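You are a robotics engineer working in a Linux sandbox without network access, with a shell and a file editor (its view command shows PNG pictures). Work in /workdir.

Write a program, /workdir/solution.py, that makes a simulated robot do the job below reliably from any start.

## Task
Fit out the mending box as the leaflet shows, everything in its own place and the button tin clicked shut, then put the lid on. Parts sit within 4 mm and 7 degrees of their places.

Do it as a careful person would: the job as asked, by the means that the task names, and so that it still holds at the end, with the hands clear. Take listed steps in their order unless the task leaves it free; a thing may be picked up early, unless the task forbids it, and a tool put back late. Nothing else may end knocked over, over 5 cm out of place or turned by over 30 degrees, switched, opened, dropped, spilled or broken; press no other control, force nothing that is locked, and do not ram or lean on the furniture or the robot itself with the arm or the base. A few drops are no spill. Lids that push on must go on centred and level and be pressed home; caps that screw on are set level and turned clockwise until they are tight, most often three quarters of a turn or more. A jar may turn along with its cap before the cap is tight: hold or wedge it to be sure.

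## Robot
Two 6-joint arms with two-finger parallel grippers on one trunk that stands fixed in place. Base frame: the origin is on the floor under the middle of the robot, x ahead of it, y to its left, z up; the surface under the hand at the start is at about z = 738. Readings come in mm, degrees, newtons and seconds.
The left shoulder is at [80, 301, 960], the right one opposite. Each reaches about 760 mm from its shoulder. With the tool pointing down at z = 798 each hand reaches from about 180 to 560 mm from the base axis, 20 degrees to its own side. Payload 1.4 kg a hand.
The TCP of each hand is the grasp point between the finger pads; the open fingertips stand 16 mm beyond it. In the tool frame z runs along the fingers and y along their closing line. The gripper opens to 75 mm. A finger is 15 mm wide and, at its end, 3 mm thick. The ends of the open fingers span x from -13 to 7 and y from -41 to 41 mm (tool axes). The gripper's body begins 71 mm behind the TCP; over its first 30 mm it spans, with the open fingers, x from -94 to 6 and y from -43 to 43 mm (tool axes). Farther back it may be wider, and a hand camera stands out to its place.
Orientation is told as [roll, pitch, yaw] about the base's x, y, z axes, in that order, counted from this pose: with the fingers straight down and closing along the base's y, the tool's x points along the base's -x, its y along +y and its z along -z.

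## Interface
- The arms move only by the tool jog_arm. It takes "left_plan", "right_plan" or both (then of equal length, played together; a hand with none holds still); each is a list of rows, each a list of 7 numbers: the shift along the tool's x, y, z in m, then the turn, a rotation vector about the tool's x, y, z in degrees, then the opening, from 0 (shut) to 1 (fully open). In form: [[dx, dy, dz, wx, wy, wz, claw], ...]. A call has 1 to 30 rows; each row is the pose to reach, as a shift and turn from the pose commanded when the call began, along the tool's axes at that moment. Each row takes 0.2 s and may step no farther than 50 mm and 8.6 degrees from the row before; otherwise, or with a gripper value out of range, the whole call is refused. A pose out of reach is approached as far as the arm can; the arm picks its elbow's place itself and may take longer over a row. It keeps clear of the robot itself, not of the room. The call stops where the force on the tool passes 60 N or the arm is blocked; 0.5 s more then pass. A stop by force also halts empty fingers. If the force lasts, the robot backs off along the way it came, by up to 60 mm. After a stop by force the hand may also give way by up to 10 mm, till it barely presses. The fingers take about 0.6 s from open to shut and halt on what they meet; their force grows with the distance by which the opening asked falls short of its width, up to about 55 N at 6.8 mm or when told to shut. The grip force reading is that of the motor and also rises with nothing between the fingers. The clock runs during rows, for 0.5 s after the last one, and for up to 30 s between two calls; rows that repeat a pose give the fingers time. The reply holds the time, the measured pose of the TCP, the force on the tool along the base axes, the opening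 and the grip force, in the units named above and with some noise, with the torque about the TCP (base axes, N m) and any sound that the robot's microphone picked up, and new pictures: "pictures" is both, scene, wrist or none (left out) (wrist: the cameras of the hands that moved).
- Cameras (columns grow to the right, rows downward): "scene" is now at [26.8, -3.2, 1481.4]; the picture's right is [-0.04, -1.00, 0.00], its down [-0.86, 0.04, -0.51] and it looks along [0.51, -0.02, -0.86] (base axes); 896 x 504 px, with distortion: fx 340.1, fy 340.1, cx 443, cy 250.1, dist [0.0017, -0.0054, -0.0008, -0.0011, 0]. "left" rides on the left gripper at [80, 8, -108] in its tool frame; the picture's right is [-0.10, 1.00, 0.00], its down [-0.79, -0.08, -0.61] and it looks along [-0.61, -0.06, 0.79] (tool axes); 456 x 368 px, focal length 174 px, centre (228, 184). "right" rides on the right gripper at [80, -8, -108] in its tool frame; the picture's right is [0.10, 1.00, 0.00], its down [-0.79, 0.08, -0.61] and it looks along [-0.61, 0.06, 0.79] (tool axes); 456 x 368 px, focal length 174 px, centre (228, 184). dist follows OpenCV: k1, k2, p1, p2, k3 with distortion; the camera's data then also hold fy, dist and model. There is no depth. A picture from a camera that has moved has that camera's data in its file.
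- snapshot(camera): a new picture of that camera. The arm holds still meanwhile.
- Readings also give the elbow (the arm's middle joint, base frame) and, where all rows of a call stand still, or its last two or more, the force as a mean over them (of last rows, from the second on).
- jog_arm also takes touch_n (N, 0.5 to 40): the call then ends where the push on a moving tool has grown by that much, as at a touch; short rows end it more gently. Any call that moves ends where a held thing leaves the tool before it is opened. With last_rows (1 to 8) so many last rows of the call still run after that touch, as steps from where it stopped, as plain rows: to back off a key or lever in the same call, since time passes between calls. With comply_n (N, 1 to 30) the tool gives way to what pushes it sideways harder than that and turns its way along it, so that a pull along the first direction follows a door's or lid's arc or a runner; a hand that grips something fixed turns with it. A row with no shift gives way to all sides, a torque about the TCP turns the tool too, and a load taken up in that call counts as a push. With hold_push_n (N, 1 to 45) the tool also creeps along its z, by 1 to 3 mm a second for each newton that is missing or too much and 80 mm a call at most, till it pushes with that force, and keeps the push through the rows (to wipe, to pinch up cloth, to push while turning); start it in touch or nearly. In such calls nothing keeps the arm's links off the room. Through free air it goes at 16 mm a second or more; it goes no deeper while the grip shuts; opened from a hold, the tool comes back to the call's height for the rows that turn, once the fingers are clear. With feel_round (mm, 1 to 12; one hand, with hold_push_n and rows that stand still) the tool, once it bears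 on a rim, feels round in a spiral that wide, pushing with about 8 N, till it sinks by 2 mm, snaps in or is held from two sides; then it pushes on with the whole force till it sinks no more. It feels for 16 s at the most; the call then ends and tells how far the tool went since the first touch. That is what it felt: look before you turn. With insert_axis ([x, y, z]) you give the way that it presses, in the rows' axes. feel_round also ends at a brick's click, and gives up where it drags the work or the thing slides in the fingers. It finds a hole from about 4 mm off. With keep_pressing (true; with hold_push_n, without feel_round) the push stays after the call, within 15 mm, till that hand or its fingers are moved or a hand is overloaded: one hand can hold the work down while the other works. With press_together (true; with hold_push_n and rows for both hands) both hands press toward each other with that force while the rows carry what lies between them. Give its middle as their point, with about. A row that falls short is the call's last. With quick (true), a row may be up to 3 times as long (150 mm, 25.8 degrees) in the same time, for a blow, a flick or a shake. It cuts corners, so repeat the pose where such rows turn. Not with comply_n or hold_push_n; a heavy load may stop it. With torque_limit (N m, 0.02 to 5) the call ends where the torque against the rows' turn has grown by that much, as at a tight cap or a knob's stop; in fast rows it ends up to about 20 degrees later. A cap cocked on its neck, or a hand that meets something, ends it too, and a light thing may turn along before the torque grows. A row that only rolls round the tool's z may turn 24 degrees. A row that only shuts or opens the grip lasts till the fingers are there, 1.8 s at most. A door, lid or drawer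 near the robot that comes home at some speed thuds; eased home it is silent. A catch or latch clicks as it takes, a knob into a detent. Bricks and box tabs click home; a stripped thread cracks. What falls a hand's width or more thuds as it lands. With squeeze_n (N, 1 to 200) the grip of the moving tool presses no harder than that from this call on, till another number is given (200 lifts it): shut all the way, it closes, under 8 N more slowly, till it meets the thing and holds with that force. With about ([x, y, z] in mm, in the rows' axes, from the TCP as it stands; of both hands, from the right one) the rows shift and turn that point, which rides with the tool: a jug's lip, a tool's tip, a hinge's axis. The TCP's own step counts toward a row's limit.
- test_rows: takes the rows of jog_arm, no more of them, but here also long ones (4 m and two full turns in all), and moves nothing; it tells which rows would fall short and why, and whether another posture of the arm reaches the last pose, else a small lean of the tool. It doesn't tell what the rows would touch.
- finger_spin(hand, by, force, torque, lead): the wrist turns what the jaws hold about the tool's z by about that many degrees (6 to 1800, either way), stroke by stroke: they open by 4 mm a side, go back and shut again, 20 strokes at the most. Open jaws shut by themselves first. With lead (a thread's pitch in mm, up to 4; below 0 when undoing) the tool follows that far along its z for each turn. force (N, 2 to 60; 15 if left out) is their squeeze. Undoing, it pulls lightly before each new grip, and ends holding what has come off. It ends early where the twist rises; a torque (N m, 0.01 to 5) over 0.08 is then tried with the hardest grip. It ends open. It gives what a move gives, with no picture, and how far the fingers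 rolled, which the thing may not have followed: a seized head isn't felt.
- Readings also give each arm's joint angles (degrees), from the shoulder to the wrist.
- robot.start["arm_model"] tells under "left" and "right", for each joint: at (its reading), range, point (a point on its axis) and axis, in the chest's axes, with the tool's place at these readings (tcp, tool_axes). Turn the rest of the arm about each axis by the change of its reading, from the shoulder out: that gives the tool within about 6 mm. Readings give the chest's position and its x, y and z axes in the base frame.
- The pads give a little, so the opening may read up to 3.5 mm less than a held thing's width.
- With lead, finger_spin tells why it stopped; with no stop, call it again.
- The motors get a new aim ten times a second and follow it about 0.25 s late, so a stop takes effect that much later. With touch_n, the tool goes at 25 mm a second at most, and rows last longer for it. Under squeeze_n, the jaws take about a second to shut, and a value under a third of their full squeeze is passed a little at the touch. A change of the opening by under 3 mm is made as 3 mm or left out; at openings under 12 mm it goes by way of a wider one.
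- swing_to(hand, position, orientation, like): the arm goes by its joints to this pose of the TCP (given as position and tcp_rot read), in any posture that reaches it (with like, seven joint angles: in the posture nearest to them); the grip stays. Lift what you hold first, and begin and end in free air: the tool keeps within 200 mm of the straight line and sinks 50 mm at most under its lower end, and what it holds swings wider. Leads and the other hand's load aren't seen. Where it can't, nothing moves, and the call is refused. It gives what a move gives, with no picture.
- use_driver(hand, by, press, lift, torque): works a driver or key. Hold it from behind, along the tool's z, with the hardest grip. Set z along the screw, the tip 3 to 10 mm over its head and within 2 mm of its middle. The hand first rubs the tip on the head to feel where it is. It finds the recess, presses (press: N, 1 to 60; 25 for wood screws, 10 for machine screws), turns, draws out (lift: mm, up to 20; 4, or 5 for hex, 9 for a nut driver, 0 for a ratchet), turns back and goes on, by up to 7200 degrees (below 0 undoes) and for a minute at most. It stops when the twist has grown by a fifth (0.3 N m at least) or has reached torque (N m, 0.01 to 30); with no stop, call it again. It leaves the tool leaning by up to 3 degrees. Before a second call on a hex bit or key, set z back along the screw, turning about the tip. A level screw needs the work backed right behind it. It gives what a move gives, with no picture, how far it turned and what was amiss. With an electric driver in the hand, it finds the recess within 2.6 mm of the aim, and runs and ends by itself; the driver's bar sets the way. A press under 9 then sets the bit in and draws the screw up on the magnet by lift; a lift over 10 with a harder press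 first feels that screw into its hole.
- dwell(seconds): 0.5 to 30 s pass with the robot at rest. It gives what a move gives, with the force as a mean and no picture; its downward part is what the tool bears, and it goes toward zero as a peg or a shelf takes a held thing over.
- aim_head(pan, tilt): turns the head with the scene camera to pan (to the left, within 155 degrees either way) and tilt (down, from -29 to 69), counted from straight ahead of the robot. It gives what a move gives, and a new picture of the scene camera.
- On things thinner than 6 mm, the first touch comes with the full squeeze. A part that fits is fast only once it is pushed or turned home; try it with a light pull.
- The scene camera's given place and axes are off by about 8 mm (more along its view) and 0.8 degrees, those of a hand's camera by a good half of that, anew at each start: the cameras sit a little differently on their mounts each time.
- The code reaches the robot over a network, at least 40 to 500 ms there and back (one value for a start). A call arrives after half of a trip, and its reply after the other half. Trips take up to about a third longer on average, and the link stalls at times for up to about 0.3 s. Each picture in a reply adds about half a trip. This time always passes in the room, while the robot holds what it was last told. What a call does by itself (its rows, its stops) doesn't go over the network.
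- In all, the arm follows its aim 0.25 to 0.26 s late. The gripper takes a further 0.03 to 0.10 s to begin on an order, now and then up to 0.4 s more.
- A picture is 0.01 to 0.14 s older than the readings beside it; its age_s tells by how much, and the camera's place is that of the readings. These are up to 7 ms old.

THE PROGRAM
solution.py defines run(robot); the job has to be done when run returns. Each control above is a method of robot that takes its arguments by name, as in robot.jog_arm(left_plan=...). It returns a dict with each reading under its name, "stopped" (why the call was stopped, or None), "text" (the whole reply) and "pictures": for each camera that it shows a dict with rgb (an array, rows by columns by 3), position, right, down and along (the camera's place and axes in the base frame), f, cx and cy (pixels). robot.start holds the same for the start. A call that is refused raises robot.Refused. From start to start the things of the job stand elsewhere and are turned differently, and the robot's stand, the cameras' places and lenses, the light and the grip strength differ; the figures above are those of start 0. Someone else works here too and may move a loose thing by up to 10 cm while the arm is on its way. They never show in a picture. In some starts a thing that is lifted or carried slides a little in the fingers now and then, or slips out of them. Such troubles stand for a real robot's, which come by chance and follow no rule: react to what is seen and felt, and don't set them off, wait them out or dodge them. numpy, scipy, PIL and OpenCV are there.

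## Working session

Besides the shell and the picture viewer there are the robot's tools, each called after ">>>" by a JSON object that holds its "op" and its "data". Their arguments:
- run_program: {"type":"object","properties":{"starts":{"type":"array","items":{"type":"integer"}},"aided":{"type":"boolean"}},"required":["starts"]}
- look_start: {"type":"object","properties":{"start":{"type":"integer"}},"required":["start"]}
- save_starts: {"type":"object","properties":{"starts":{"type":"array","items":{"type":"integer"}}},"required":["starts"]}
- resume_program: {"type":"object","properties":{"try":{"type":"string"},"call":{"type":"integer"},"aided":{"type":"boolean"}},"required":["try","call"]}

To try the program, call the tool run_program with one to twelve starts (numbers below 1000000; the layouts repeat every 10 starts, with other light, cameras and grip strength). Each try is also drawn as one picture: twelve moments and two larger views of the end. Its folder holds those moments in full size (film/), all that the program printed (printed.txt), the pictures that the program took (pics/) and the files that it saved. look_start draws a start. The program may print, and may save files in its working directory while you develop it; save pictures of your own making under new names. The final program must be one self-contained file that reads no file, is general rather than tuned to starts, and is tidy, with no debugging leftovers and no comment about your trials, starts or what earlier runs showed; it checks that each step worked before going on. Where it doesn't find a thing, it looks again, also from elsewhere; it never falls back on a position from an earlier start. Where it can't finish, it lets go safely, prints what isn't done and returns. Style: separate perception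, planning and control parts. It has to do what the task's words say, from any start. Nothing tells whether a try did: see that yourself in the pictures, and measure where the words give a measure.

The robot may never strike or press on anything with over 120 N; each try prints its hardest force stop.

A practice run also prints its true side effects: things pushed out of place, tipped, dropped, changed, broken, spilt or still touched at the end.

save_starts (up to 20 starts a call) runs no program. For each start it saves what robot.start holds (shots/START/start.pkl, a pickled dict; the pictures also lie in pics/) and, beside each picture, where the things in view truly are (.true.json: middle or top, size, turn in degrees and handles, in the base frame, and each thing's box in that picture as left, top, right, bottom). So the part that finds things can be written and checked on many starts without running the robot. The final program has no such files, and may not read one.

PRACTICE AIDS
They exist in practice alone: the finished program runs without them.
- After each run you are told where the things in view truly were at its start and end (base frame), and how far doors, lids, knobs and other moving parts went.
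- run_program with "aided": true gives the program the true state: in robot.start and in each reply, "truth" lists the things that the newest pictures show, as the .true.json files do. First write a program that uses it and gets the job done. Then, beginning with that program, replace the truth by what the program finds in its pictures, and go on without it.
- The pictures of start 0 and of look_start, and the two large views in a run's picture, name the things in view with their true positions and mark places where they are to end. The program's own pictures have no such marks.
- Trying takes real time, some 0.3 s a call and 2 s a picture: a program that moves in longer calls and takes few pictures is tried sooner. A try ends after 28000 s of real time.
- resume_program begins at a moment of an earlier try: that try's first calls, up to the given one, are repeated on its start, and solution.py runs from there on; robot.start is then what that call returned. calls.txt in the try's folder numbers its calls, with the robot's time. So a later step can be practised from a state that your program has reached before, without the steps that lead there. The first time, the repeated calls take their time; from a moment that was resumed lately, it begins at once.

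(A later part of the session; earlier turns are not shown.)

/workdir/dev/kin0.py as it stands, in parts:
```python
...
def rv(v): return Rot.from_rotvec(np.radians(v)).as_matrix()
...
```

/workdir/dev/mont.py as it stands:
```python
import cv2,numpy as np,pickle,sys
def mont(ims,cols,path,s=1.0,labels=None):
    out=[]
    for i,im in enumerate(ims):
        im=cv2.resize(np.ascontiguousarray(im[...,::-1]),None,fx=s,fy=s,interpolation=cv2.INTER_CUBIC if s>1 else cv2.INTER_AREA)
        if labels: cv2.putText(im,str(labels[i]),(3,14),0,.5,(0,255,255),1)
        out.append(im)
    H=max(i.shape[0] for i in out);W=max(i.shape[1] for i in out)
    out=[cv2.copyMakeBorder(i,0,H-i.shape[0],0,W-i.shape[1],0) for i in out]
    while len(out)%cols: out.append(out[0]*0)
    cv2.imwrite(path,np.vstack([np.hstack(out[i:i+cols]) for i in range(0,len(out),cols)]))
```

View /workdir/v/a.png

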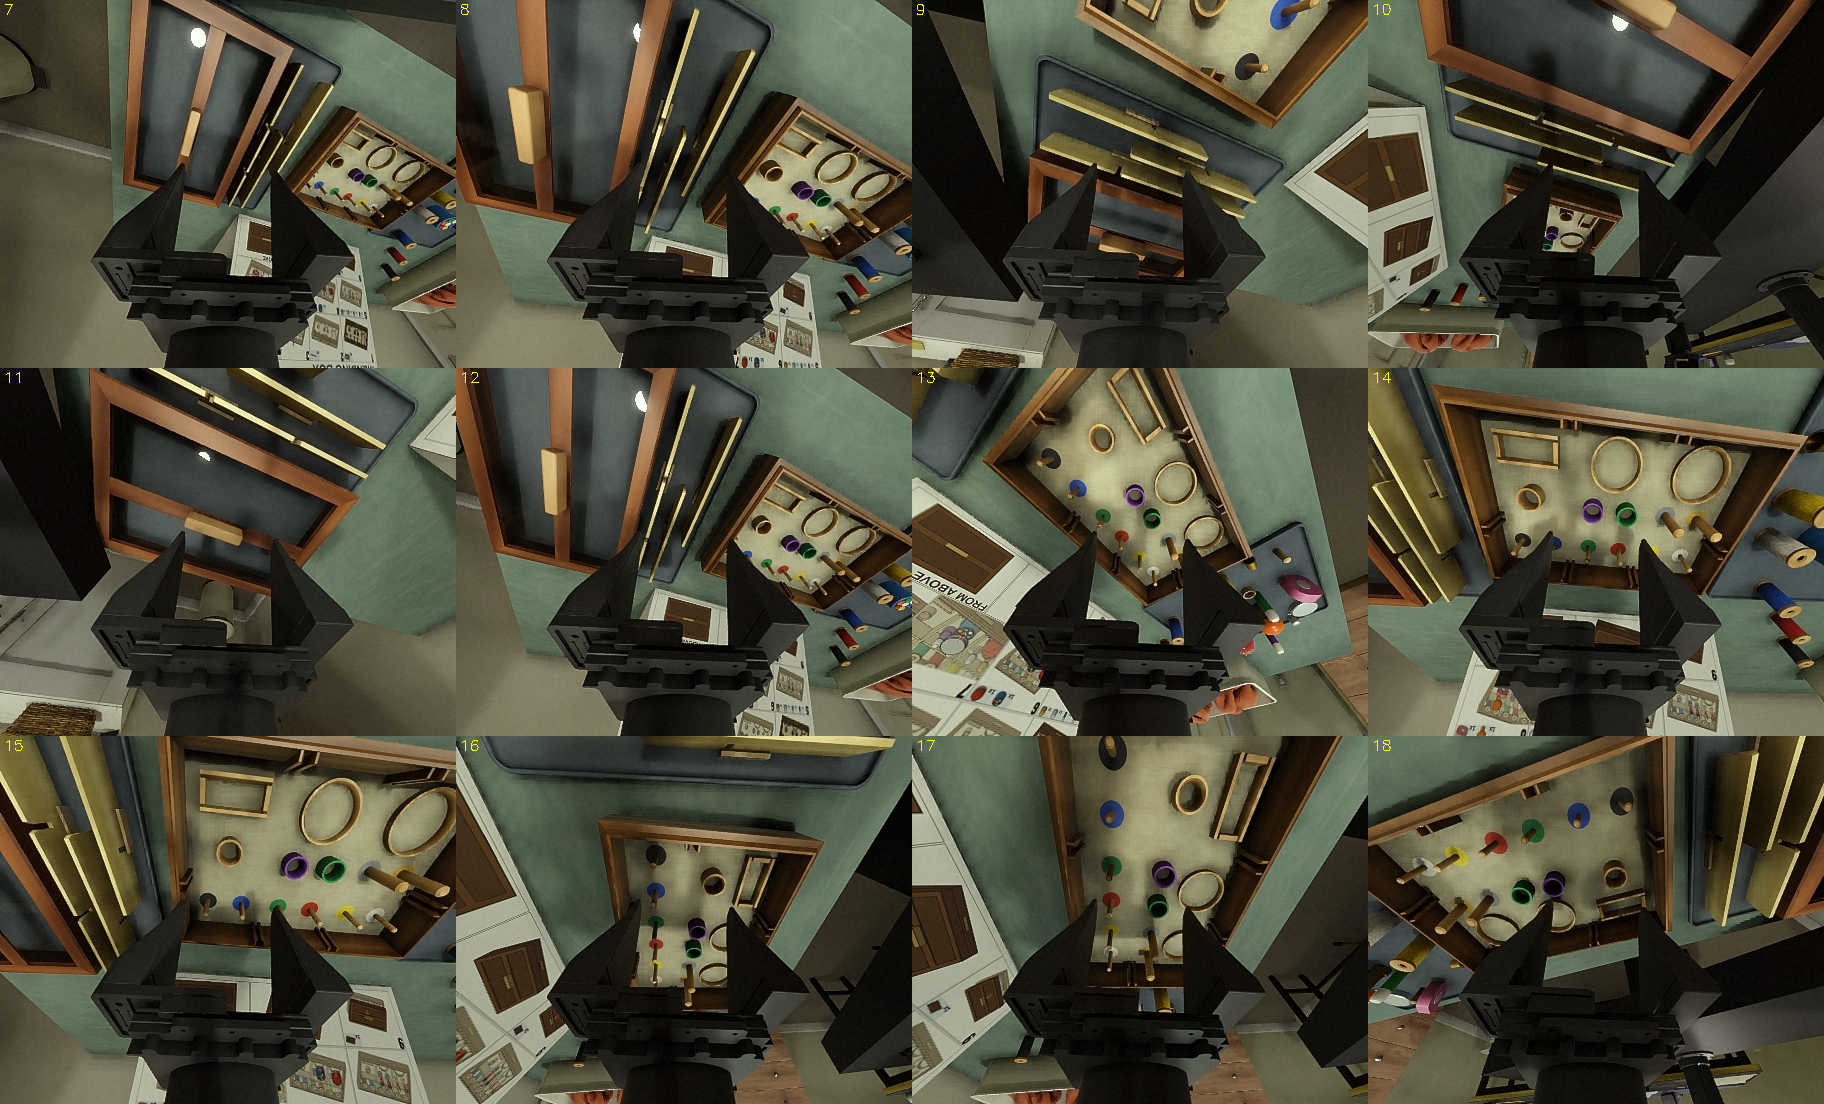

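View /workdir/v/b.png

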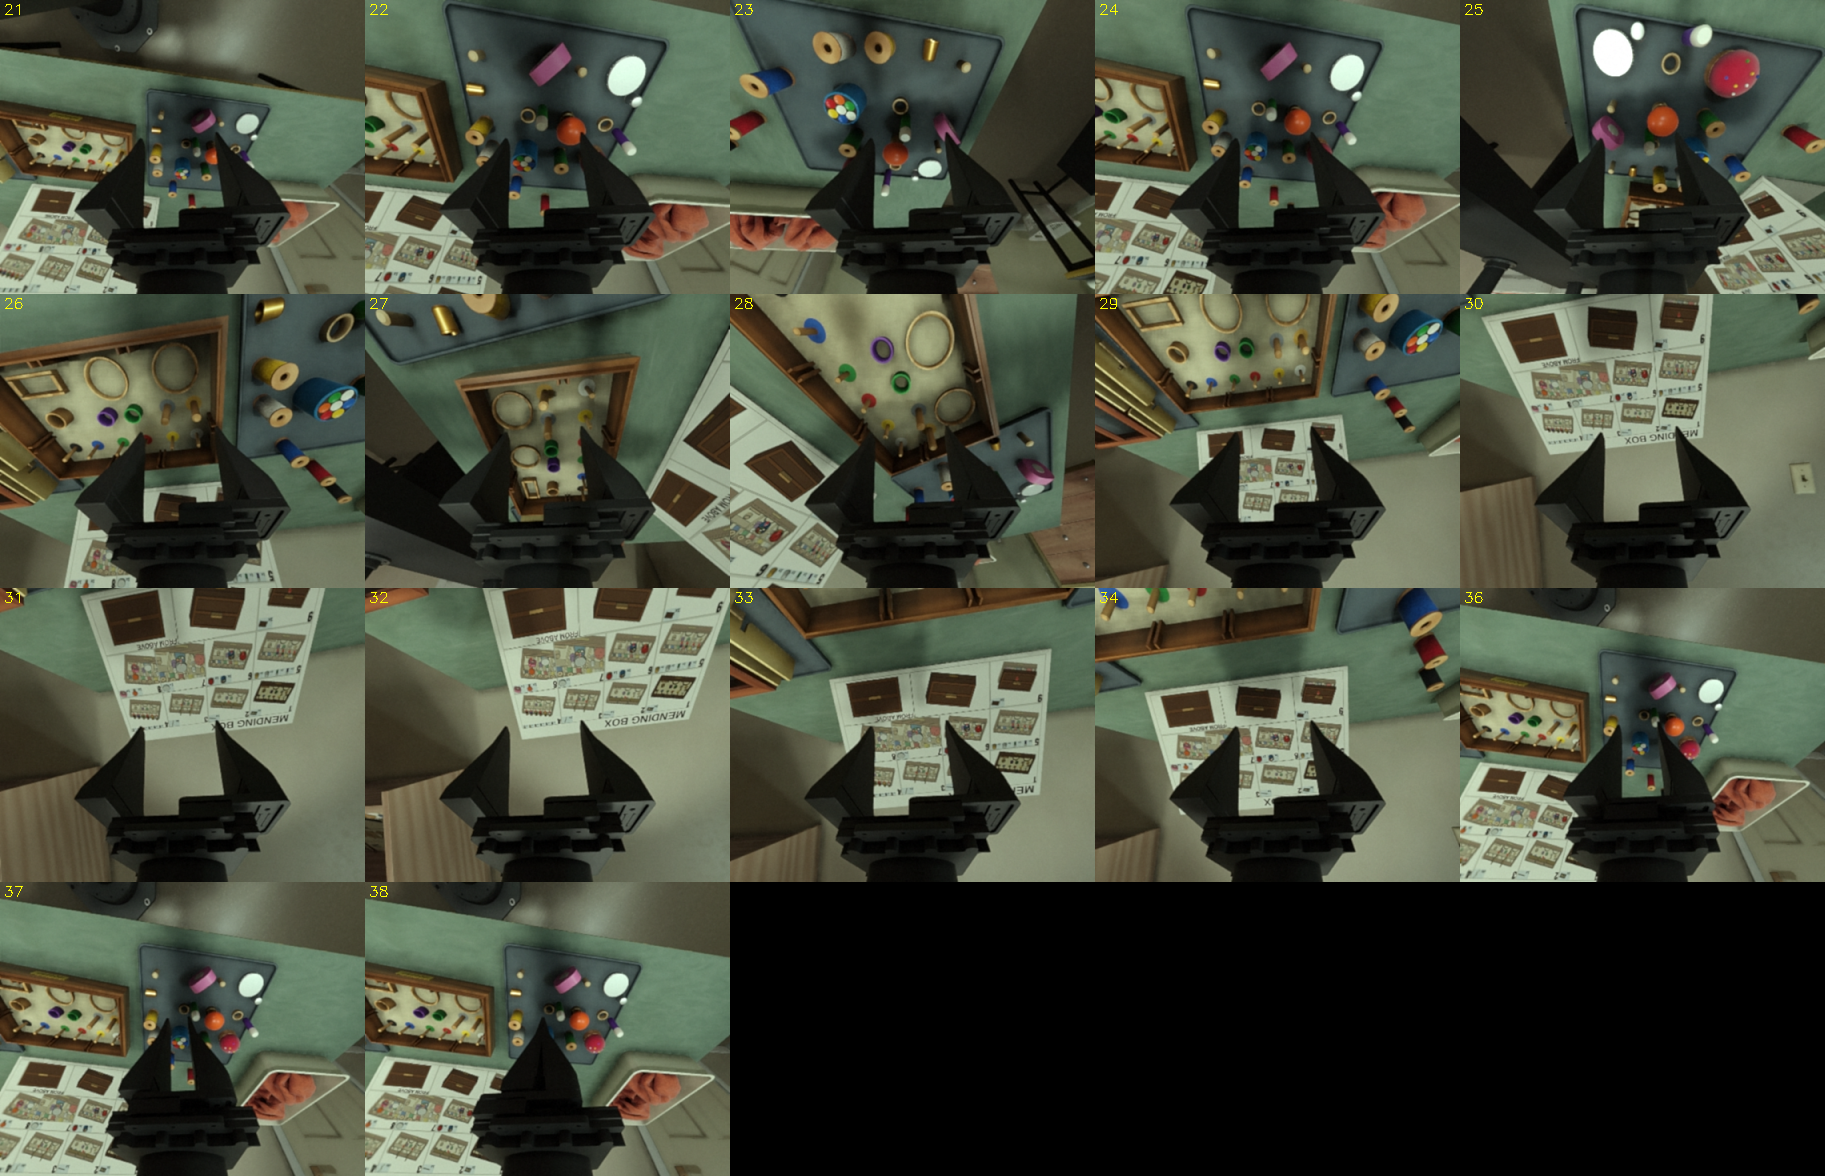

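```bash
cd /workdir && python3 - <<'E'
import sys;sys.path.insert(0,'dev')
from mont import *
log=pickle.load(open('runs/003_start3/log.pkl','rb'))
mont([log[i]['pictures']['right']['rgb'][:250] for i in (14,15)],1,'v/a.png',3.5)
mont([log[6]['pictures']['scene']['rgb'][100:380,230:670]],1,'v/b.png',4)
E
```

```text
(no output)
```

View /workdir/v/a.png

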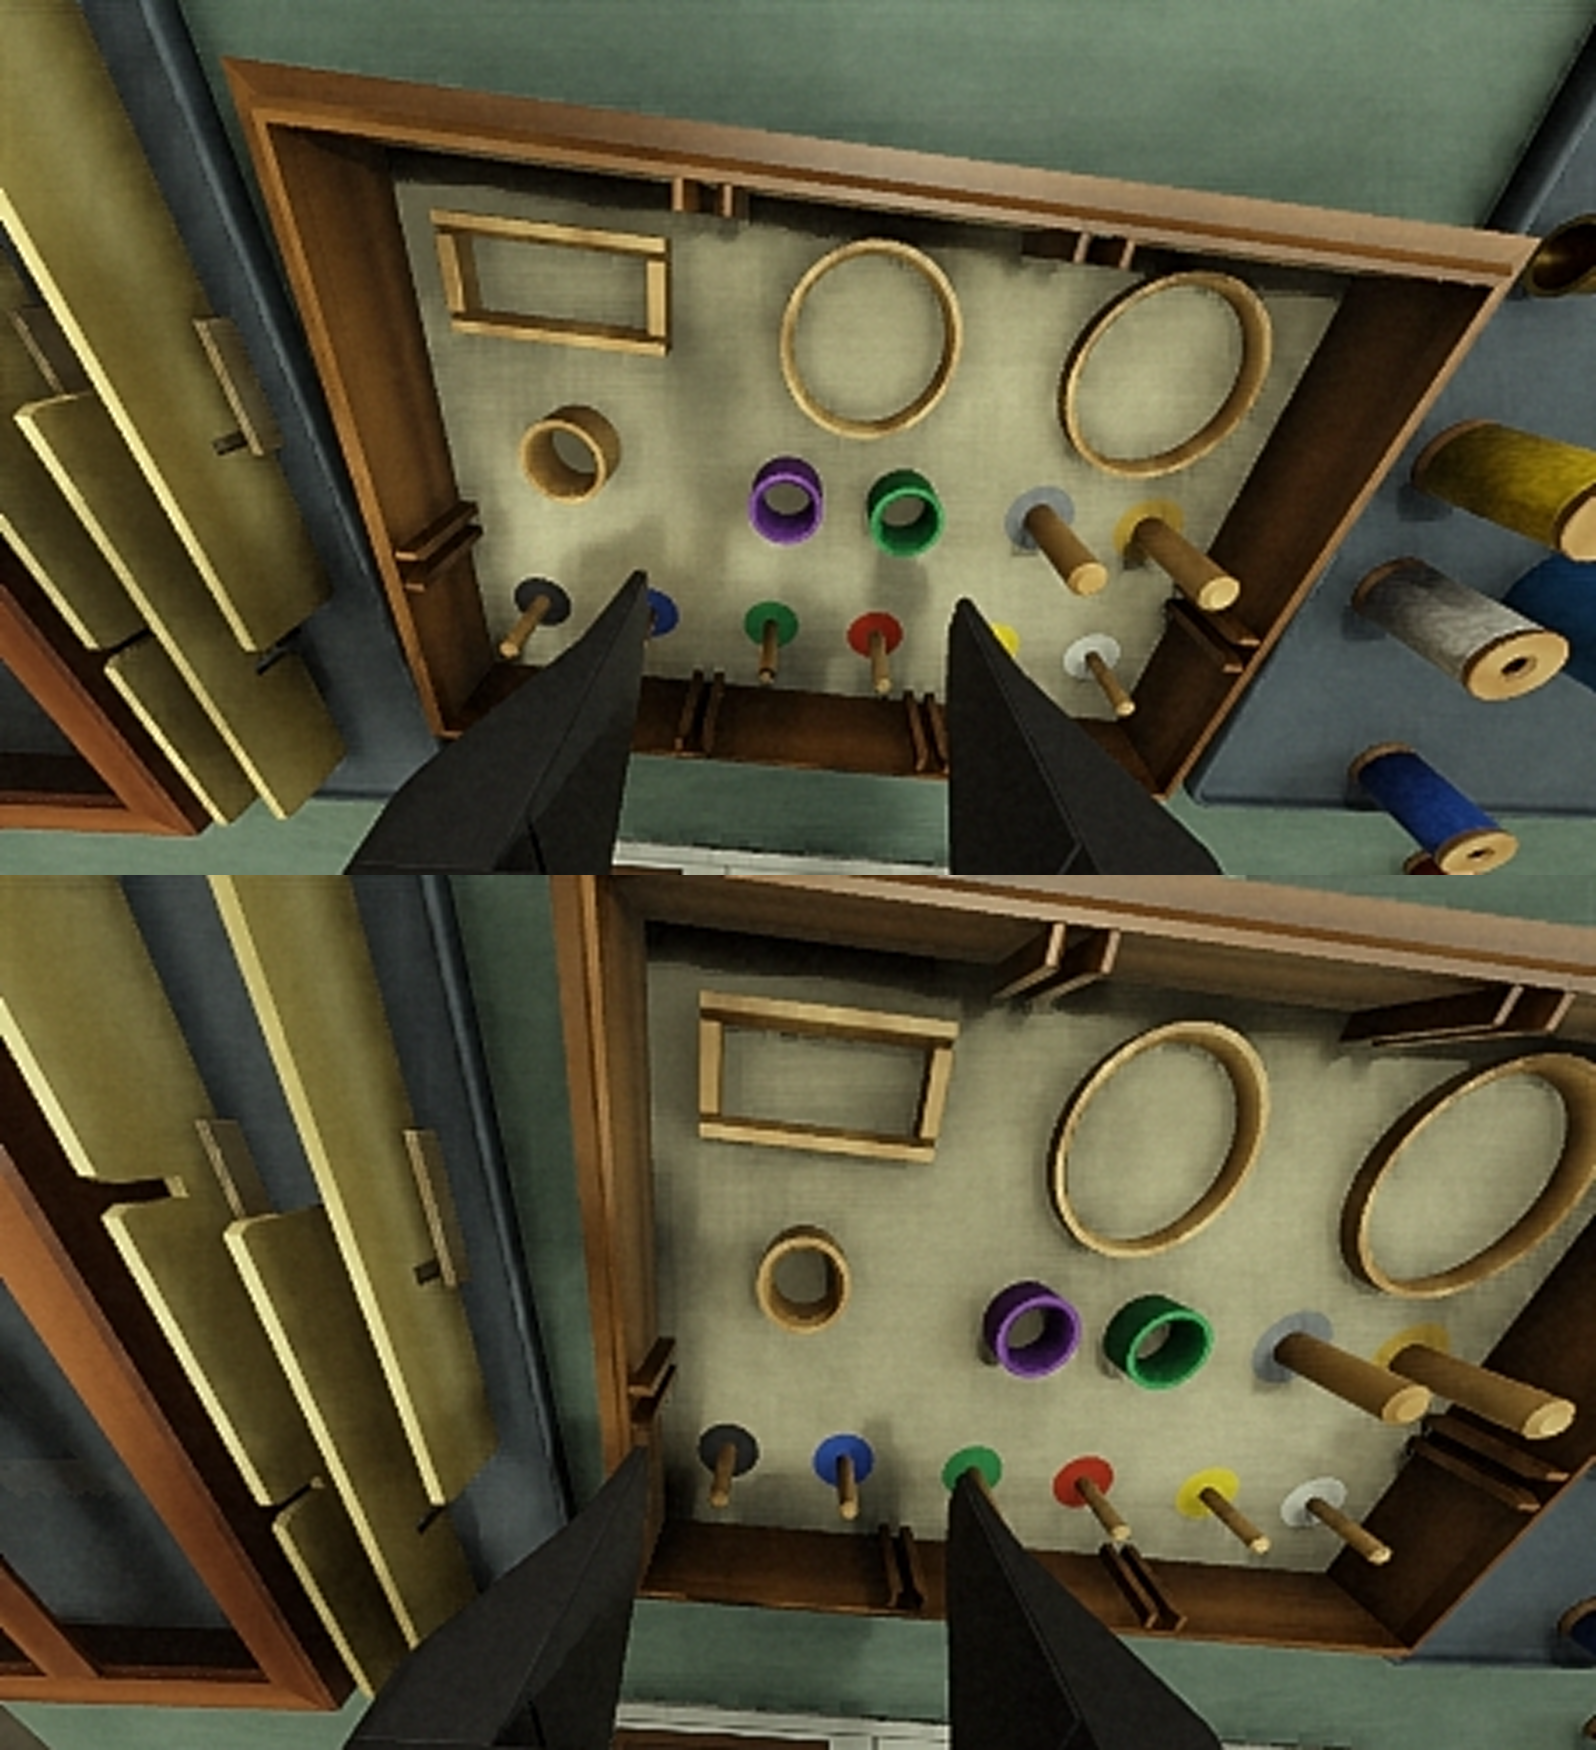

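View /workdir/v/b.png

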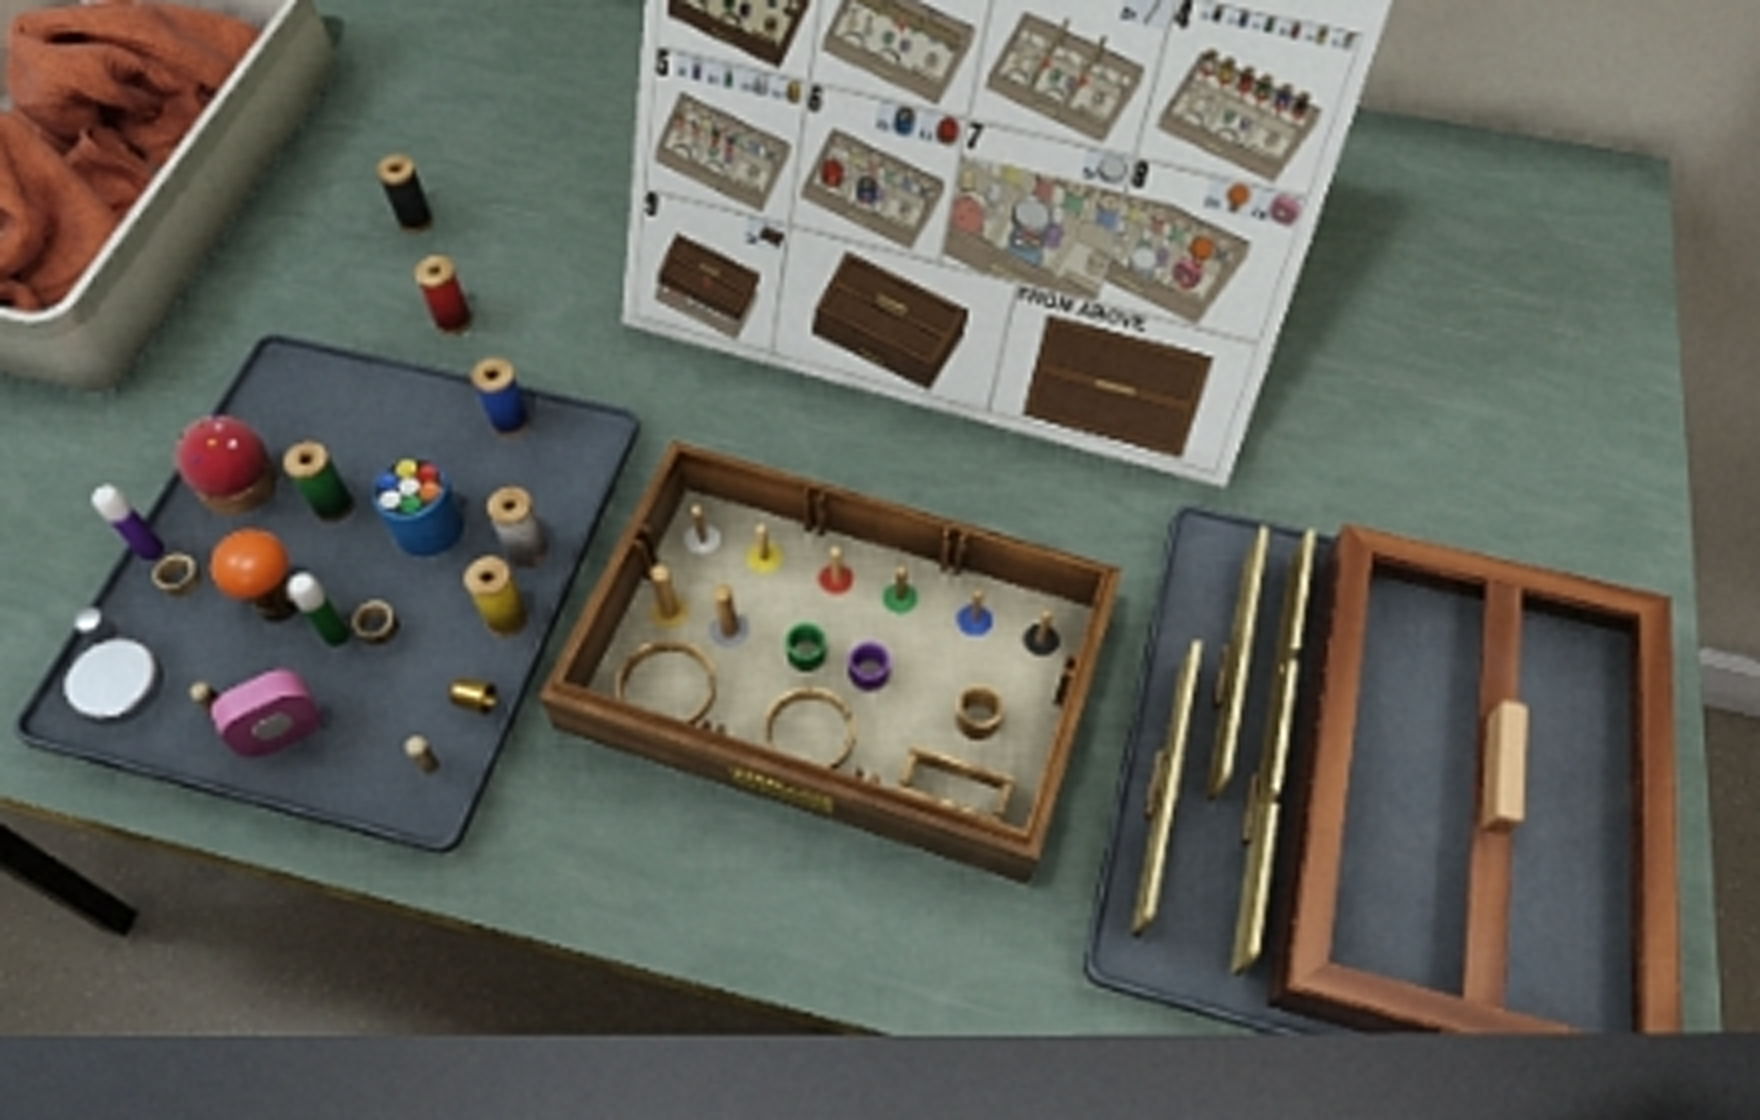

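```bash
cd /workdir && cat > dev/ba0.py <<'E'
import sys;sys.path.insert(0,'dev')
from kin0 import *
from scipy.optimize import least_squares
log=pickle.load(open('runs/003_start3/log.pkl','rb'))
cams=[log[14]['pictures']['right'],log[15]['pictures']['right'],log[6]['pictures']['scene']]
N=None
F={'kd':[(543,600),(728,1450),(1041,639)],'kt':[(510,648),(720,1497),(1046,616)],'bd':[N,(843,1461),(974,619)],'gd':[(771,624),(972,1471),(899,597)],
'rd':[(875,635),(1083,1481),(835,579)],'rt':[(882,686),(1121,1531),(835,552)],'yd':[N,(1208,1493),(764,558)],'wd':[(1092,657),(1314,1503),(702,540)],'wt':[(1124,707),(1381,1555),(696,511)],
'sd':[(1039,517),(1292,1348),(728,628)],'st':[(1090,578),(1411,1404),(722,592)],'od':[(1149,529),(1410,1358),(668,609)],'ot':[(1219,592),(1555,1418),(659,572)],
'purple':[(786,506),(1037,1336),(869,659)],'green':[(907,520),(1169,1347),(805,639)],'mush':[(564,461),(803,1284),(979,706)],'tin':[(872,338),(1162,1139),(810,728)],'cush':[(1169,374),N,(666,684)],
't1':[(431,211),(700,992),N],'t2':[(667,238),(958,1022),N],'t3':[(667,354),(934,1162),(910,746)],'t4':[(452,331),(700,1136),(1013,778)],
'oFR':[(222,57),N,(1040,849)],'oFL':[(1541,240),N,(541,694)],'iBR':[(443,738),(640,1597),(1112,574)],'iBL':[(1160,792),(1410,1650),(679,449)],'iFR':[(265,124),N,(1030,833)],'iFL':[(1487,284),N,(556,682)],
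'rib1':[(678,211),(1055,965),N],'rib2':[(727,216),(1107,972),N],'rib3':[(1079,262),(1502,1028),N],'rib4':[(1125,267),(1553,1032),N],'rib5':[(412,557),(650,1392),N],'rib6':[(423,587),(653,1421),N],'rib7':[(1240,640),(1548,1475),N],'rib8':[(1225,667),(1520,1504),N]}
def px(i,p):
    if i<2: return np.array([(p[0]+.5)/3.5,(p[1]-875*i+.5)/3.5])
    return np.array([(p[0]+.5)/4+230-.5,(p[1]+.5)/4+100-.5])
Rb=rv([0,0,-109]);pb=np.array([407,14,743.]);S=1.012
names=list(F)
def proj(c,d,P):
    R=rv(d[3:])@np.c_[c['right'],c['down'],c['along']];q=(P-c['position']-d[:3])@R
    return q[:2]/q[2]*c['f']+[c['cx'],c['cy']]
def res(x):
    d=x[:18].reshape(3,6);P=dict(zip(names,x[18:].reshape(-1,3)));r=[]
    for n in names:
        for i,p in enumerate(F[n]):
            if p: r+=list((proj(cams[i],d[i],pb+Rb@P[n]*S)-px(i,p))/.4)
    r+=list(d[0,:3]/15)+list(d[0,3:]/5)+list(d[1,:3]/15)+list(d[1,3:]/5)+list(d[2,:3]/8)+list(d[2,3:]/.8)
    r+=list((P['oFR'][:2]-[145,-95])*10)+list((P['oFL'][:2]-[-145,-95])*10)+[(P[k][2]-58)*10 for k in('iBR','iBL','iFR','iFL')]+[(P['iBR'][0]-P['iFR'][0])*3,(P['iBL'][1]+P['iFL'][1])*3]
    return np.array(r)
s=least_squares(res,np.zeros(18+3*len(names)),loss='soft_l1')
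print(s.cost,s.x[:18].reshape(3,6).round(2))
for n,p in zip(names,s.x[18:].reshape(-1,3)): print(n,p.round(1),end='; ')
E
python3 dev/ba0.py
```

```text
36.04666219188471 [[ 5.15 -8.33 12.63  0.61  3.86  0.18]
 [ 5.47 -7.84 13.16  0.72  3.89  0.09]
 [ 2.6   5.22  3.68 -0.05 -0.05  0.25]]
kd [112.1  53.5  14.5]; kt [111.2  52.4  48.9]; bd [69.1 55.1 12.5]; gd [21.1 53.  15.2]; rd [-21.3  52.9  15.6]; rt [-20.4  52.2  49.8]; yd [-68.3  51.9  17.6]; wd [-111.5   52.8   16.4]; wt [-110.8   52.6   49.3]; sd [-70.7  -3.4  16.4]; st [-70.6  -3.6  63.3]; od [-110.9   -3.8   16.8]; ot [-109.5   -4.    64.4]; purple [20.  -3.4 32.7]; green [-20.   -3.9  33.5]; mush [ 90.8 -11.4  34.3]; tin [  0.2 -55.   24.8]; cush [-87.8 -55.8  30.1]; t1 [121.5 -72.7  27.7]; t2 [ 59.7 -73.4  25.5]; t3 [ 59.5 -44.4  27. ]; t4 [121.2 -44.2  28.6]; oFR [145.  -95.   54.9]; oFL [-145.   -95.    55.3]; iBR [137.5  89.6  58. ]; iBL [-135.7   85.6   58. ]; iFR [137.7 -85.   58. ]; iFL [-136.6  -85.5   58. ]; rib1 [ 50.3 -79.2  61.5]; rib2 [ 39.8 -79.5  60.1]; rib3 [-40.6 -79.1  59.8]; rib4 [-51.5 -79.4  59.4]; rib5 [129.7  14.2  60.1]; rib6 [129.4  23.9  58.9]; rib7 [-129.3   14.7   58.6]; rib8 [-130.5   25.6   57.5]; 
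```

```bash
cd /workdir && mkdir -p src && cat > src/a_geometry.py <<'E'
"""Fits out the mending box as its leaflet shows and puts the lid on.

The file has five parts: geometry, models of the things, perception, planning and control.
Lengths are in mm and angles in degrees; poses are 4 x 4 matrices in the base frame.
"""
import itertools

import cv2
import numpy as np
from scipy import ndimage
from scipy.spatial import ConvexHull
from scipy.spatial.transform import Rotation

# ======================================================================================
# Geometry
# ======================================================================================

UP = np.array([0.0, 0.0, 1.0])
SIDES = ("left", "right")


def unit(v):
    v = np.asarray(v, float)
    return v / np.maximum(np.linalg.norm(v, axis=-1, keepdims=True), 1e-12)


def length(v):
    return float(np.linalg.norm(v))


def pose(shift=(0, 0, 0), turn=(0, 0, 0)):
    """The pose with this origin, turned by this rotation vector."""
    T = np.eye(4)
    T[:3, :3] = cv2.Rodrigues(np.radians(np.asarray(turn, float)))[0]
    T[:3, 3] = shift
    return T


def spin(angle):
    return pose(turn=(0, 0, angle))


def inverse(T):
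    out = np.eye(4)
    out[:3, :3] = T[:3, :3].T
    out[:3, 3] = -T[:3, 3] @ T[:3, :3]
    return out


def carry(T, points):
    return np.asarray(points, float) @ T[:3, :3].T + T[:3, 3]


def moved(T, shift=(0, 0, 0), turn=(0, 0, 0), about=None):
    """T turned about a point (its own origin by default) and shifted, along the outer axes."""
    about = T[:3, 3] if about is None else np.asarray(about, float)
    M = pose(turn=turn)
    M[:3, 3] = about - M[:3, :3] @ about + shift
    return M @ T


def raised(T, height):
    return moved(T, UP * height)


def difference(A, B):
    """The shift and turn, along the outer axes, that take pose B to pose A."""
    turn = Rotation.from_matrix(A[:3, :3] @ B[:3, :3].T).as_rotvec(degrees=True)
    return np.r_[A[:3, 3] - B[:3, 3], turn]


def between(A, B, share):
    step = difference(B, A) * share
    return moved(A, step[:3], step[3:])


def heading(v):
    return float(np.degrees(np.arctan2(v[1], v[0])))


def angle_between(a, b):
    return float(np.degrees(np.arccos(np.clip(unit(a) @ unit(b), -1, 1))))


def ring(count):
    angles = np.arange(count) * 2 * np.pi / count
    return np.c_[np.cos(angles), np.sin(angles), np.zeros(count)]


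class Hull:
    """A convex solid given by its corners."""

    def __init__(self, corners, paint):
        self.corners, self.paint = np.asarray(corners, float), paint
        self.middle = (self.corners.min(0) + self.corners.max(0)) / 2
        self.reach = np.linalg.norm(self.corners - self.middle, axis=1).max()
        hull = ConvexHull(self.corners)
        planes = hull.equations[np.unique(hull.equations.round(4), axis=0, return_index=True)[1]]
        self.normals, self.offsets = planes[:, :3], planes[:, 3]
        creases = {tuple(sorted(np.delete(face, k))) for i, face in enumerate(hull.simplices) for k in range(3)
                   if hull.equations[i, :3] @ hull.equations[hull.neighbors[i, k], :3] < 0.999}
        points, tangents = [], []
        for a, b in self.corners[sorted(creases)]:
            count = int(np.clip(length(b - a) / 4.7, 1, 24))
            points.append(a + np.outer((np.arange(count) + 0.5) / count, b - a))
            tangents.append(np.tile(unit(b - a), (count, 1)))
        self.points, self.tangents = np.vstack(points), np.vstack(tangents)

    def edges(self, eye):
        return self.points, self.tangents

    def hit(self, eye, rays):
        """Distance along each ray to the surface (inf for a miss) and the normal there."""
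        slope = self.normals @ rays.T
        t = -(self.normals @ eye + self.offsets)[:, None] / np.where(slope == 0, 1e-12, slope)
        entries = np.where(slope < 0, t, -np.inf)
        entry = entries.max(0)
        inside = (entry > 0) & (entry < np.where(slope >= 0, t, np.inf).min(0))
        return np.where(inside, entry, np.inf), self.normals[entries.argmax(0)]

    def distance(self, points):
        return (points @ self.normals.T + self.offsets).max(-1)


def block(xs, ys, zs, paint):
    return Hull(list(itertools.product(xs, ys, zs)), paint)


class Round:
    """An upright cylinder or cone, with a bore if wanted."""

    def __init__(self, zs, radii, paint, bore=0.0, at=(0, 0)):
        self.zs, self.radii = np.asarray(zs, float), np.broadcast_to(radii, 2).astype(float)
        self.paint, self.bore, self.foot = paint, bore, np.array([*at, 0.0])
        self.flare = np.diff(self.radii)[0] / np.diff(self.zs)[0]
        self.middle = self.foot + UP * self.zs.mean()
        self.reach = np.hypot(self.radii.max(), np.diff(self.zs)[0] / 2)
        circles = list(zip(self.zs, self.radii)) + [(z, bore) for z in self.zs if bore]
        spokes = [ring(int(np.clip(r * 1.57, 8, 28))) for _, r in circles]
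        self.points = np.vstack([self.foot + UP * z + r * s for (z, r), s in zip(circles, spokes)])
        self.tangents = np.cross(UP, np.vstack(spokes))

    def radius(self, z):
        return self.radii[0] + self.flare * (z - self.zs[0])

    def edges(self, eye):
        """Its circles and the two lines of its outline as seen from the eye."""
        eye = eye - self.foot
        grazing = self.radius(eye[2]) / max(np.hypot(*eye[:2]), 1e-6)
        if abs(grazing) >= 1:
            return self.points, self.tangents
        count = int(np.clip(np.diff(self.zs)[0] / 3.7, 1, 10))
        z = self.zs[0] + np.diff(self.zs)[0] * (np.arange(count) + 0.5) / count
        points, tangents = [self.points], [self.tangents]
        for angle in np.arctan2(eye[1], eye[0]) + np.array([-1, 1]) * np.arccos(grazing):
            spoke = np.array([np.cos(angle), np.sin(angle), 0])
            points.append(self.foot + np.outer(z, UP) + np.outer(self.radius(z), spoke))
            tangents.append(np.tile(unit(UP + self.flare * spoke), (count, 1)))
        return np.vstack(points), np.vstack(tangents)

    def hit(self, eye, rays):
        eye = eye - self.foot
        dx, dy, dz = rays.T
        a, b, c = dx * dx + dy * dy, eye[0] * dx + eye[1] * dy, eye[0] ** 2 + eye[1] ** 2
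        r0, grow = self.radius(eye[2]), self.flare * dz
        with np.errstate(invalid="ignore", divide="ignore"):
            qa, qb = a - grow * grow, b - r0 * grow
            walls = [(-qb - np.sqrt(qb * qb - qa * (c - r0 * r0))) / qa]
            if self.bore:
                walls.append((-b + np.sqrt(b * b - a * (c - self.bore ** 2))) / a)
            end = int(eye[2] > self.zs.mean())
            t = (self.zs[end] - eye[2]) / dz
            square = (a * t + 2 * b) * t + c
            hits = [np.where((t > 0) & (square <= self.radii[end] ** 2) & (square >= self.bore ** 2), t, np.inf)]
            for t in walls:
                z = eye[2] + t * dz
                hits.append(np.where((t > 0) & (z >= self.zs[0]) & (z <= self.zs[1]), t, np.inf))
        face, t = np.argmin(hits, 0), np.min(hits, 0)
        out = unit((eye + np.minimum(t, 1e5)[:, None] * rays) * [1, 1, 0])
        normal = np.where(face[:, None] == 2, -out, (out - self.flare * UP) / np.hypot(1, self.flare))
        normal[face == 0] = UP * (2 * end - 1)
        return t, normal

    def distance(self, points):
        points = points - self.foot
        r, z = np.hypot(points[..., 0], points[..., 1]), points[..., 2]
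        side = (r - self.radius(np.clip(z, *self.zs))) / np.hypot(1, self.flare)
        if self.bore:
            side = np.maximum(side, self.bore - r)
        return np.maximum(side, np.maximum(self.zs[0] - z, z - self.zs[1]))


class Body:
    """Solids that move as one: they are given at nominal size, and scale sizes them."""

    def __init__(self, name, solids, T=None, scale=1.0):
        self.name, self.solids, self.T, self.scale = name, solids, T, scale
        middles = np.array([s.middle for s in solids])
        self.middle = (middles.min(0) + middles.max(0)) / 2
        self.reach = max(length(s.middle - self.middle) + s.reach for s in solids)

    def at(self, T):
        return Body(self.name, self.solids, T, self.scale)

    def outward(self, points):
        return carry(self.T, np.asarray(points, float) * self.scale)

    def inward(self, points):
        return (points - self.T[:3, 3]) @ self.T[:3, :3] / self.scale

    def edges(self, eye):
        eye = self.inward(eye)
        points, tangents = zip(*(s.edges(eye) for s in self.solids))
        return np.vstack(points), np.vstack(tangents)

    def distance(self, points, limit=30.0):
        """Distance from each point to the body, exact only below the limit."""
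        local, limit = self.inward(points), limit / self.scale
        out = np.full(len(points), limit)
        near = np.flatnonzero(((local - self.middle) ** 2).sum(1) < (self.reach + limit) ** 2)
        if len(near):
            local = local[near]
            low, high = local.min(0), local.max(0)
            for solid in self.solids:
                if length(solid.middle - np.clip(solid.middle, low, high)) < solid.reach + limit:
                    out[near] = np.minimum(out[near], solid.distance(local))
        return out * self.scale


def rays_toward(thing, eye, rays):
    """Indices of the rays that pass through the thing's bounding sphere."""
    to = thing.middle - eye
    square = to @ to - thing.reach ** 2
    return np.flatnonzero(rays @ to > np.sqrt(square)) if square > 0 else np.arange(len(rays))


def trace(bodies, eye, rays):
    """What each ray from the eye meets: its distance, its expected colour and the body's index."""
    depth, owner = np.full(len(rays), np.inf), np.full(len(rays), -1)
    colour = np.tile(np.float32(PAINT["table"]), (len(rays), 1))
    for index, body in enumerate(bodies):
        local_eye, local_rays = body.inward(eye), rays @ body.T[:3, :3]
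        towards = rays_toward(body, local_eye, local_rays)
        local_rays = local_rays[towards]
        for solid in body.solids if len(towards) else ():
            some = rays_toward(solid, local_eye, local_rays)
            if len(some):
                t, normal = solid.hit(local_eye, local_rays[some])
                first = t * body.scale < depth[towards[some]]
                which = towards[some[first]]
                depth[which], owner[which] = t[first] * body.scale, index
                light = 0.55 + 0.45 * np.maximum(normal[first] @ body.T[2, :3], -0.4)
                colour[which] = light[:, None] * PAINT[solid.paint]
    return depth, colour, owner
E
cat > src/c_vision.py <<'E'


# ======================================================================================
# Perception
# ======================================================================================

class View:
    """A picture with a pinhole camera; told is the camera's pose as given, T as estimated."""

    def __init__(self, picture):
        self.f, self.centre = picture["f"], np.array([picture["cx"], picture["cy"]]) - 0.5
        self.rgb = np.asarray(picture["rgb"], np.float32)
        if picture.get("dist") is not None:
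            K = np.array([[self.f, 0, self.centre[0]], [0, self.f, self.centre[1]], [0, 0, 1]])
            real = K.copy()
            real[1, 1] = picture.get("fy", self.f)
            maps = cv2.initUndistortRectifyMap(real, np.asarray(picture["dist"], float), None, K,
                                               self.rgb.shape[1::-1], cv2.CV_32FC1)
            self.rgb = np.clip(cv2.remap(self.rgb, *maps, cv2.INTER_CUBIC, borderMode=cv2.BORDER_REPLICATE), 0, 255)
        self.size = np.array(self.rgb.shape[1::-1])
        self.told = np.eye(4)
        self.told[:3, :3] = Rotation.from_matrix(np.c_[picture["right"], picture["down"], picture["along"]]).as_matrix()
        self.told[:3, 3] = picture["position"]
        self.T = self.told.copy()

    @property
    def eye(self):
        return self.T[:3, 3]

    def project(self, points):
        local = (points - self.eye) @ self.T[:3, :3]
        return local[..., :2] / np.maximum(local[..., 2:], 1e-3) * self.f + self.centre

    def rays(self, pixels):
        flat = (np.asarray(pixels, float) - self.centre) / self.f
        return unit(np.concatenate([flat, np.ones_like(flat[..., :1])], -1)) @ self.T[:3, :3].T

    def on_level(self, pixels, z):
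        rays = self.rays(pixels)
        return self.eye + rays * ((z - self.eye[2]) / np.minimum(rays[..., 2:], -1e-3))

    def shows(self, pixels, margin=0):
        return ((pixels > margin) & (pixels < self.size - 1 - margin)).all(-1)

    def sample(self, pixels, image=None):
        """Interpolated values of the picture, or of a map of its size, at a 2-D array of pixels."""
        return cv2.remap(self.rgb if image is None else image, np.float32(pixels), None, cv2.INTER_LINEAR,
                         borderMode=cv2.BORDER_REPLICATE)


class Outline:
    """The visible edges of a body in a view, each with the colours expected across it."""

    ACROSS = np.arange(-3.25, 3.3, 0.5)

    def __init__(self, view, body, others):
        self.view, self.body = view, body
        scene = [body] + [b for b in others if b.name != body.name]
        points, tangents = body.edges(view.eye)
        world = body.outward(points)
        keep = np.flatnonzero(view.shows(view.project(world), 4))
        offset = world[keep] - view.eye
        distance = np.linalg.norm(offset, axis=1)
        keep = keep[trace(scene, view.eye, offset / distance[:, None])[0] > distance - 0.3]
        pixels = view.project(world[keep])
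        along = unit(view.project(body.outward(points[keep] + 0.1 * tangents[keep])) - pixels)
        normals = along[:, ::-1] * [1, -1]
        rays = view.rays(pixels[:, None] + self.ACROSS[:, None] * normals[:, None])
        colours = trace(scene, view.eye, rays.reshape(-1, 3))[1].reshape(-1, len(self.ACROSS), 3)
        steps = np.diff(colours, axis=1)
        clear = np.linalg.norm(steps[:, steps.shape[1] // 2], axis=1) > 22
        self.points, self.pixels, self.normals = points[keep][clear], pixels[clear], normals[clear]
        self.index = keep[clear]
        self.steps = ndimage.gaussian_filter1d(steps[clear], 1.7, axis=1, mode="constant")

    def __len__(self):
        return len(self.points)

    def match(self, span):
        """Scores how well the picture agrees with each edge at shifts up to span pixels across it."""
        self.shifts = np.arange(-2 * span, 2 * span + 1) / 2
        across = np.arange(-3.25 - span, 3.3 + span, 0.5)
        line = self.pixels[:, None] + across[:, None] * self.normals[:, None]
        along = (self.normals[:, ::-1] * [1, -1])[:, None]
        seen = np.diff(sum(self.view.sample(line + k * along) for k in (-0.8, 0, 0.8)) / 3, axis=1)
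        count = self.steps.shape[1]
        window = np.exp(-0.5 * ((np.arange(count) - count // 2) / 4.0) ** 2)[:, None].astype(np.float32)
        slides = np.lib.stride_tricks.sliding_window_view(seen, count, axis=1)
        common = np.einsum("nsck,nkc->ns", slides, self.steps * window)
        power = np.einsum("nsck,k->ns", slides * slides, window[:, 0])
        expected = (self.steps ** 2 * window).sum((1, 2))[:, None]
        self.scores = np.maximum(common, 0) / np.sqrt(expected * (power + 0.08 * expected + 40))

    def offsets(self):
        """How far each edge has moved across itself since the outline was taken."""
        return ((self.view.project(self.body.outward(self.points)) - self.pixels) * self.normals).sum(1)

    def best(self, near, spread):
        """Each edge's most likely shift, given that it lies about so near to a guess, and its score."""
        s = self.scores
        peaks = np.where((s[:, 1:-1] >= s[:, :-2]) & (s[:, 1:-1] > s[:, 2:]), s[:, 1:-1], 0)
        k = (peaks ** 3 / (1 + ((self.shifts[1:-1] - near[:, None]) / spread) ** 2)).argmax(1) + 1
        rows = np.arange(len(s))
        a, b, c = s[rows, k - 1], s[rows, k], s[rows, k + 1]
        return self.shifts[k] + np.clip(0.25 * (c - a) / np.maximum(2 * b - a - c, 1e-6), -0.5, 0.5), peaks[rows, k - 1]

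    def agreement(self):
        """The share of the edges that the picture shows where the body now puts them."""
        now = self.offsets()
        shift, score = self.best(now, 0.7)
        return float(np.mean((score > 0.5) & (np.abs(shift - now) < 0.9)))


def fit(arrange, count, sights, spans=(5, 2), extra=None):
    """Fits models to pictures.

    arrange(x) places cameras and bodies by count numbers that are a priori standard normal.
    sights() gives (view, body, other bodies) for all that is to be compared. extra(), if given,
    returns further residuals in units of their uncertainty. Returns x, its covariance and the outlines.
    """
    x, covariance, outlines = np.zeros(count), np.eye(count), []
    for span in spans:
        arrange(x)
        outlines = [o for o in (Outline(*sight) for sight in sights()) if len(o) >= 6]
        if not outlines:
            break

        def readings(values):
            arrange(values)
            return np.concatenate([o.offsets() for o in outlines] + [extra() if extra else []])

        for outline in outlines:
            outline.match(span)
        base = readings(x)
        J = np.array([readings(x + 1e-3 * e) - base for e in np.eye(count)]).T / 1e-3
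        ends = np.cumsum([len(o) for o in outlines])
        step = np.zeros(count)
        for spread in np.geomspace(span * 0.8, 0.45, 9):
            now = base + J @ step
            wanted, weights = np.zeros(len(base)), np.ones(len(base))
            for outline, end in zip(outlines, ends):
                rows = slice(end - len(outline), end)
                wanted[rows], score = outline.best(now[rows], spread)
                trust = np.clip((score - 0.3) / 0.5, 0, 1) ** 2 / (1 + ((wanted[rows] - now[rows]) / spread / 1.5) ** 2) ** 2
                weights[rows] = trust / (spread ** 2 * (1 + len(outline) / 150))
            covariance = np.linalg.inv(J.T @ (J * weights[:, None]) + np.eye(count))
            step = covariance @ (J.T @ (weights * (wanted - base)) - x)
        x = x + step
    arrange(x)
    return x, covariance, outlines
E
cat > dev/dv.py <<'E'
import sys,glob,pickle,time,json,os
sys.path.insert(0,'/workdir/dev')
from mont import mont
for f in sorted(glob.glob('/workdir/src/[a-z]_*.py')): exec(compile(open(f).read(),f,'exec'),globals())
np.set_printoptions(suppress=True,linewidth=200,precision=2)
def render(view,bodies,s=1):
    W,H=view.size*s
    g=np.stack(np.meshgrid((np.arange(W)+.5)/s-.5,(np.arange(H)+.5)/s-.5),-1)
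    return np.clip(trace(bodies,view.eye,view.rays(g).reshape(-1,3))[1],0,255).reshape(H,W,3).astype(np.uint8)
def overlay(view,bodies,s=3,box=None,others=(),gain=1.0,col=(0,255,255)):
    x0,y0,x1,y1=box if box is not None else (0,0,*view.size)
    M=np.array([[s,0,-x0*s+(s-1)/2],[0,s,-y0*s+(s-1)/2]],float)
    im=cv2.warpAffine(np.clip(view.rgb*gain,0,255).astype(np.uint8),M,(int((x1-x0)*s),int((y1-y0)*s)),flags=cv2.INTER_CUBIC)
    for b in bodies:
        P,Tn=b.edges(view.eye);w=b.outward(P);d=np.linalg.norm(w-view.eye,axis=1)
        k=(trace(list(bodies)+list(others),view.eye,unit(w-view.eye))[0]>d-.3)&view.shows(view.project(w))
        for p,q in zip(view.project(b.outward(P[k]-.6*Tn[k])),view.project(b.outward(P[k]+.6*Tn[k]))):
            cv2.line(im,tuple(np.int32((M@[*p,1])*16).tolist()),tuple(np.int32((M@[*q,1])*16).tolist()),col,1,cv2.LINE_AA,4)
    return im
def around(view,P,r):
    c=view.project(np.asarray(P,float));return (c[0]-r,c[1]-r,c[0]+r,c[1]+r)
E
python3 - <<'E'
import pickle,numpy as np
log=pickle.load(open('runs/003_start3/log.pkl','rb'))
im=log[6]['pictures']['scene']['rgb'];h=log[14]['pictures']['right']['rgb']
for n,(x,y) in dict(table=(800,920),tray=(300,620),floor=(930,680),flange=(503,503),lid=(1660,850),lidside=(1400,1015),handle=(1506,760),div=(1176,760),cush=(215,460),mush=(240,570),tape=(262,690),tapeside=(300,715),tinlid=(110,678),tin=(425,530),red=(445,305),blue=(503,410),green=(325,500),yellow=(497,612),white=(520,540),black=(407,205),purple=(135,535),ncap=(108,500),ngreen=(325,625),gold=(470,692),silver=(88,622),cushbase=(240,505),boxside=(900,520),leaf=(720,215)).items():
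    print(n,im[100+y//4,230+x//4].tolist(),end='; ')
print()
for n,(x,y) in dict(table=(800,60),tray=(1300,700),floor=(850,350),rim=(400,110),rim2=(1000,180),lip=(330,330),wall=(400,400),ring=(872,243),ringside=(1260,340),flange=(1490,680),div=(60,290),divside=(150,250),wd=(1075,655),yd=(1010,640),rd=(860,630),gd=(755,620),bd=(665,610),kd=(530,590),sd=(1050,497),od=(1165,512),pt=(786,540),gt=(907,552),fing=(550,780),yel=(1520,470),wh=(1450,620),blue=(1420,810)).items():
    print(n,h[int(y/3.5),int(x/3.5)].tolist(),end='; ')
E
```

```text
table [114, 132, 123]; tray [45, 54, 56]; floor [181, 176, 155]; flange [159, 131, 88]; lid [139, 88, 55]; lidside [141, 99, 76]; handle [215, 188, 149]; div [210, 201, 166]; cush [152, 35, 47]; mush [210, 123, 77]; tape [199, 137, 179]; tapeside [74, 35, 55]; tinlid [206, 218, 226]; tin [22, 55, 91]; red [92, 20, 19]; blue [20, 42, 93]; green [13, 36, 18]; yellow [113, 93, 24]; white [87, 84, 78]; black [15, 16, 16]; purple [55, 28, 84]; ncap [199, 198, 196]; ngreen [13, 42, 15]; gold [255, 239, 175]; silver [245, 253, 255]; cushbase [76, 54, 38]; boxside [97, 66, 35]; leaf [184, 188, 187]; 
table [96, 113, 92]; tray [79, 92, 90]; floor [162, 156, 118]; rim [95, 63, 32]; rim2 [165, 143, 113]; lip [88, 54, 15]; wall [71, 47, 19]; ring [201, 177, 125]; ringside [125, 96, 44]; flange [179, 141, 78]; div [104, 90, 32]; divside [104, 95, 49]; wd [177, 181, 158]; yd [195, 181, 32]; rd [118, 29, 13]; gd [25, 74, 35]; bd [24, 36, 71]; kd [41, 40, 36]; sd [130, 135, 126]; od [123, 97, 30]; pt [111, 74, 122]; gt [43, 104, 51]; fing [34, 36, 32]; yel [103, 82, 3]; wh [120, 117, 98]; blue [16, 34, 75]; 
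```

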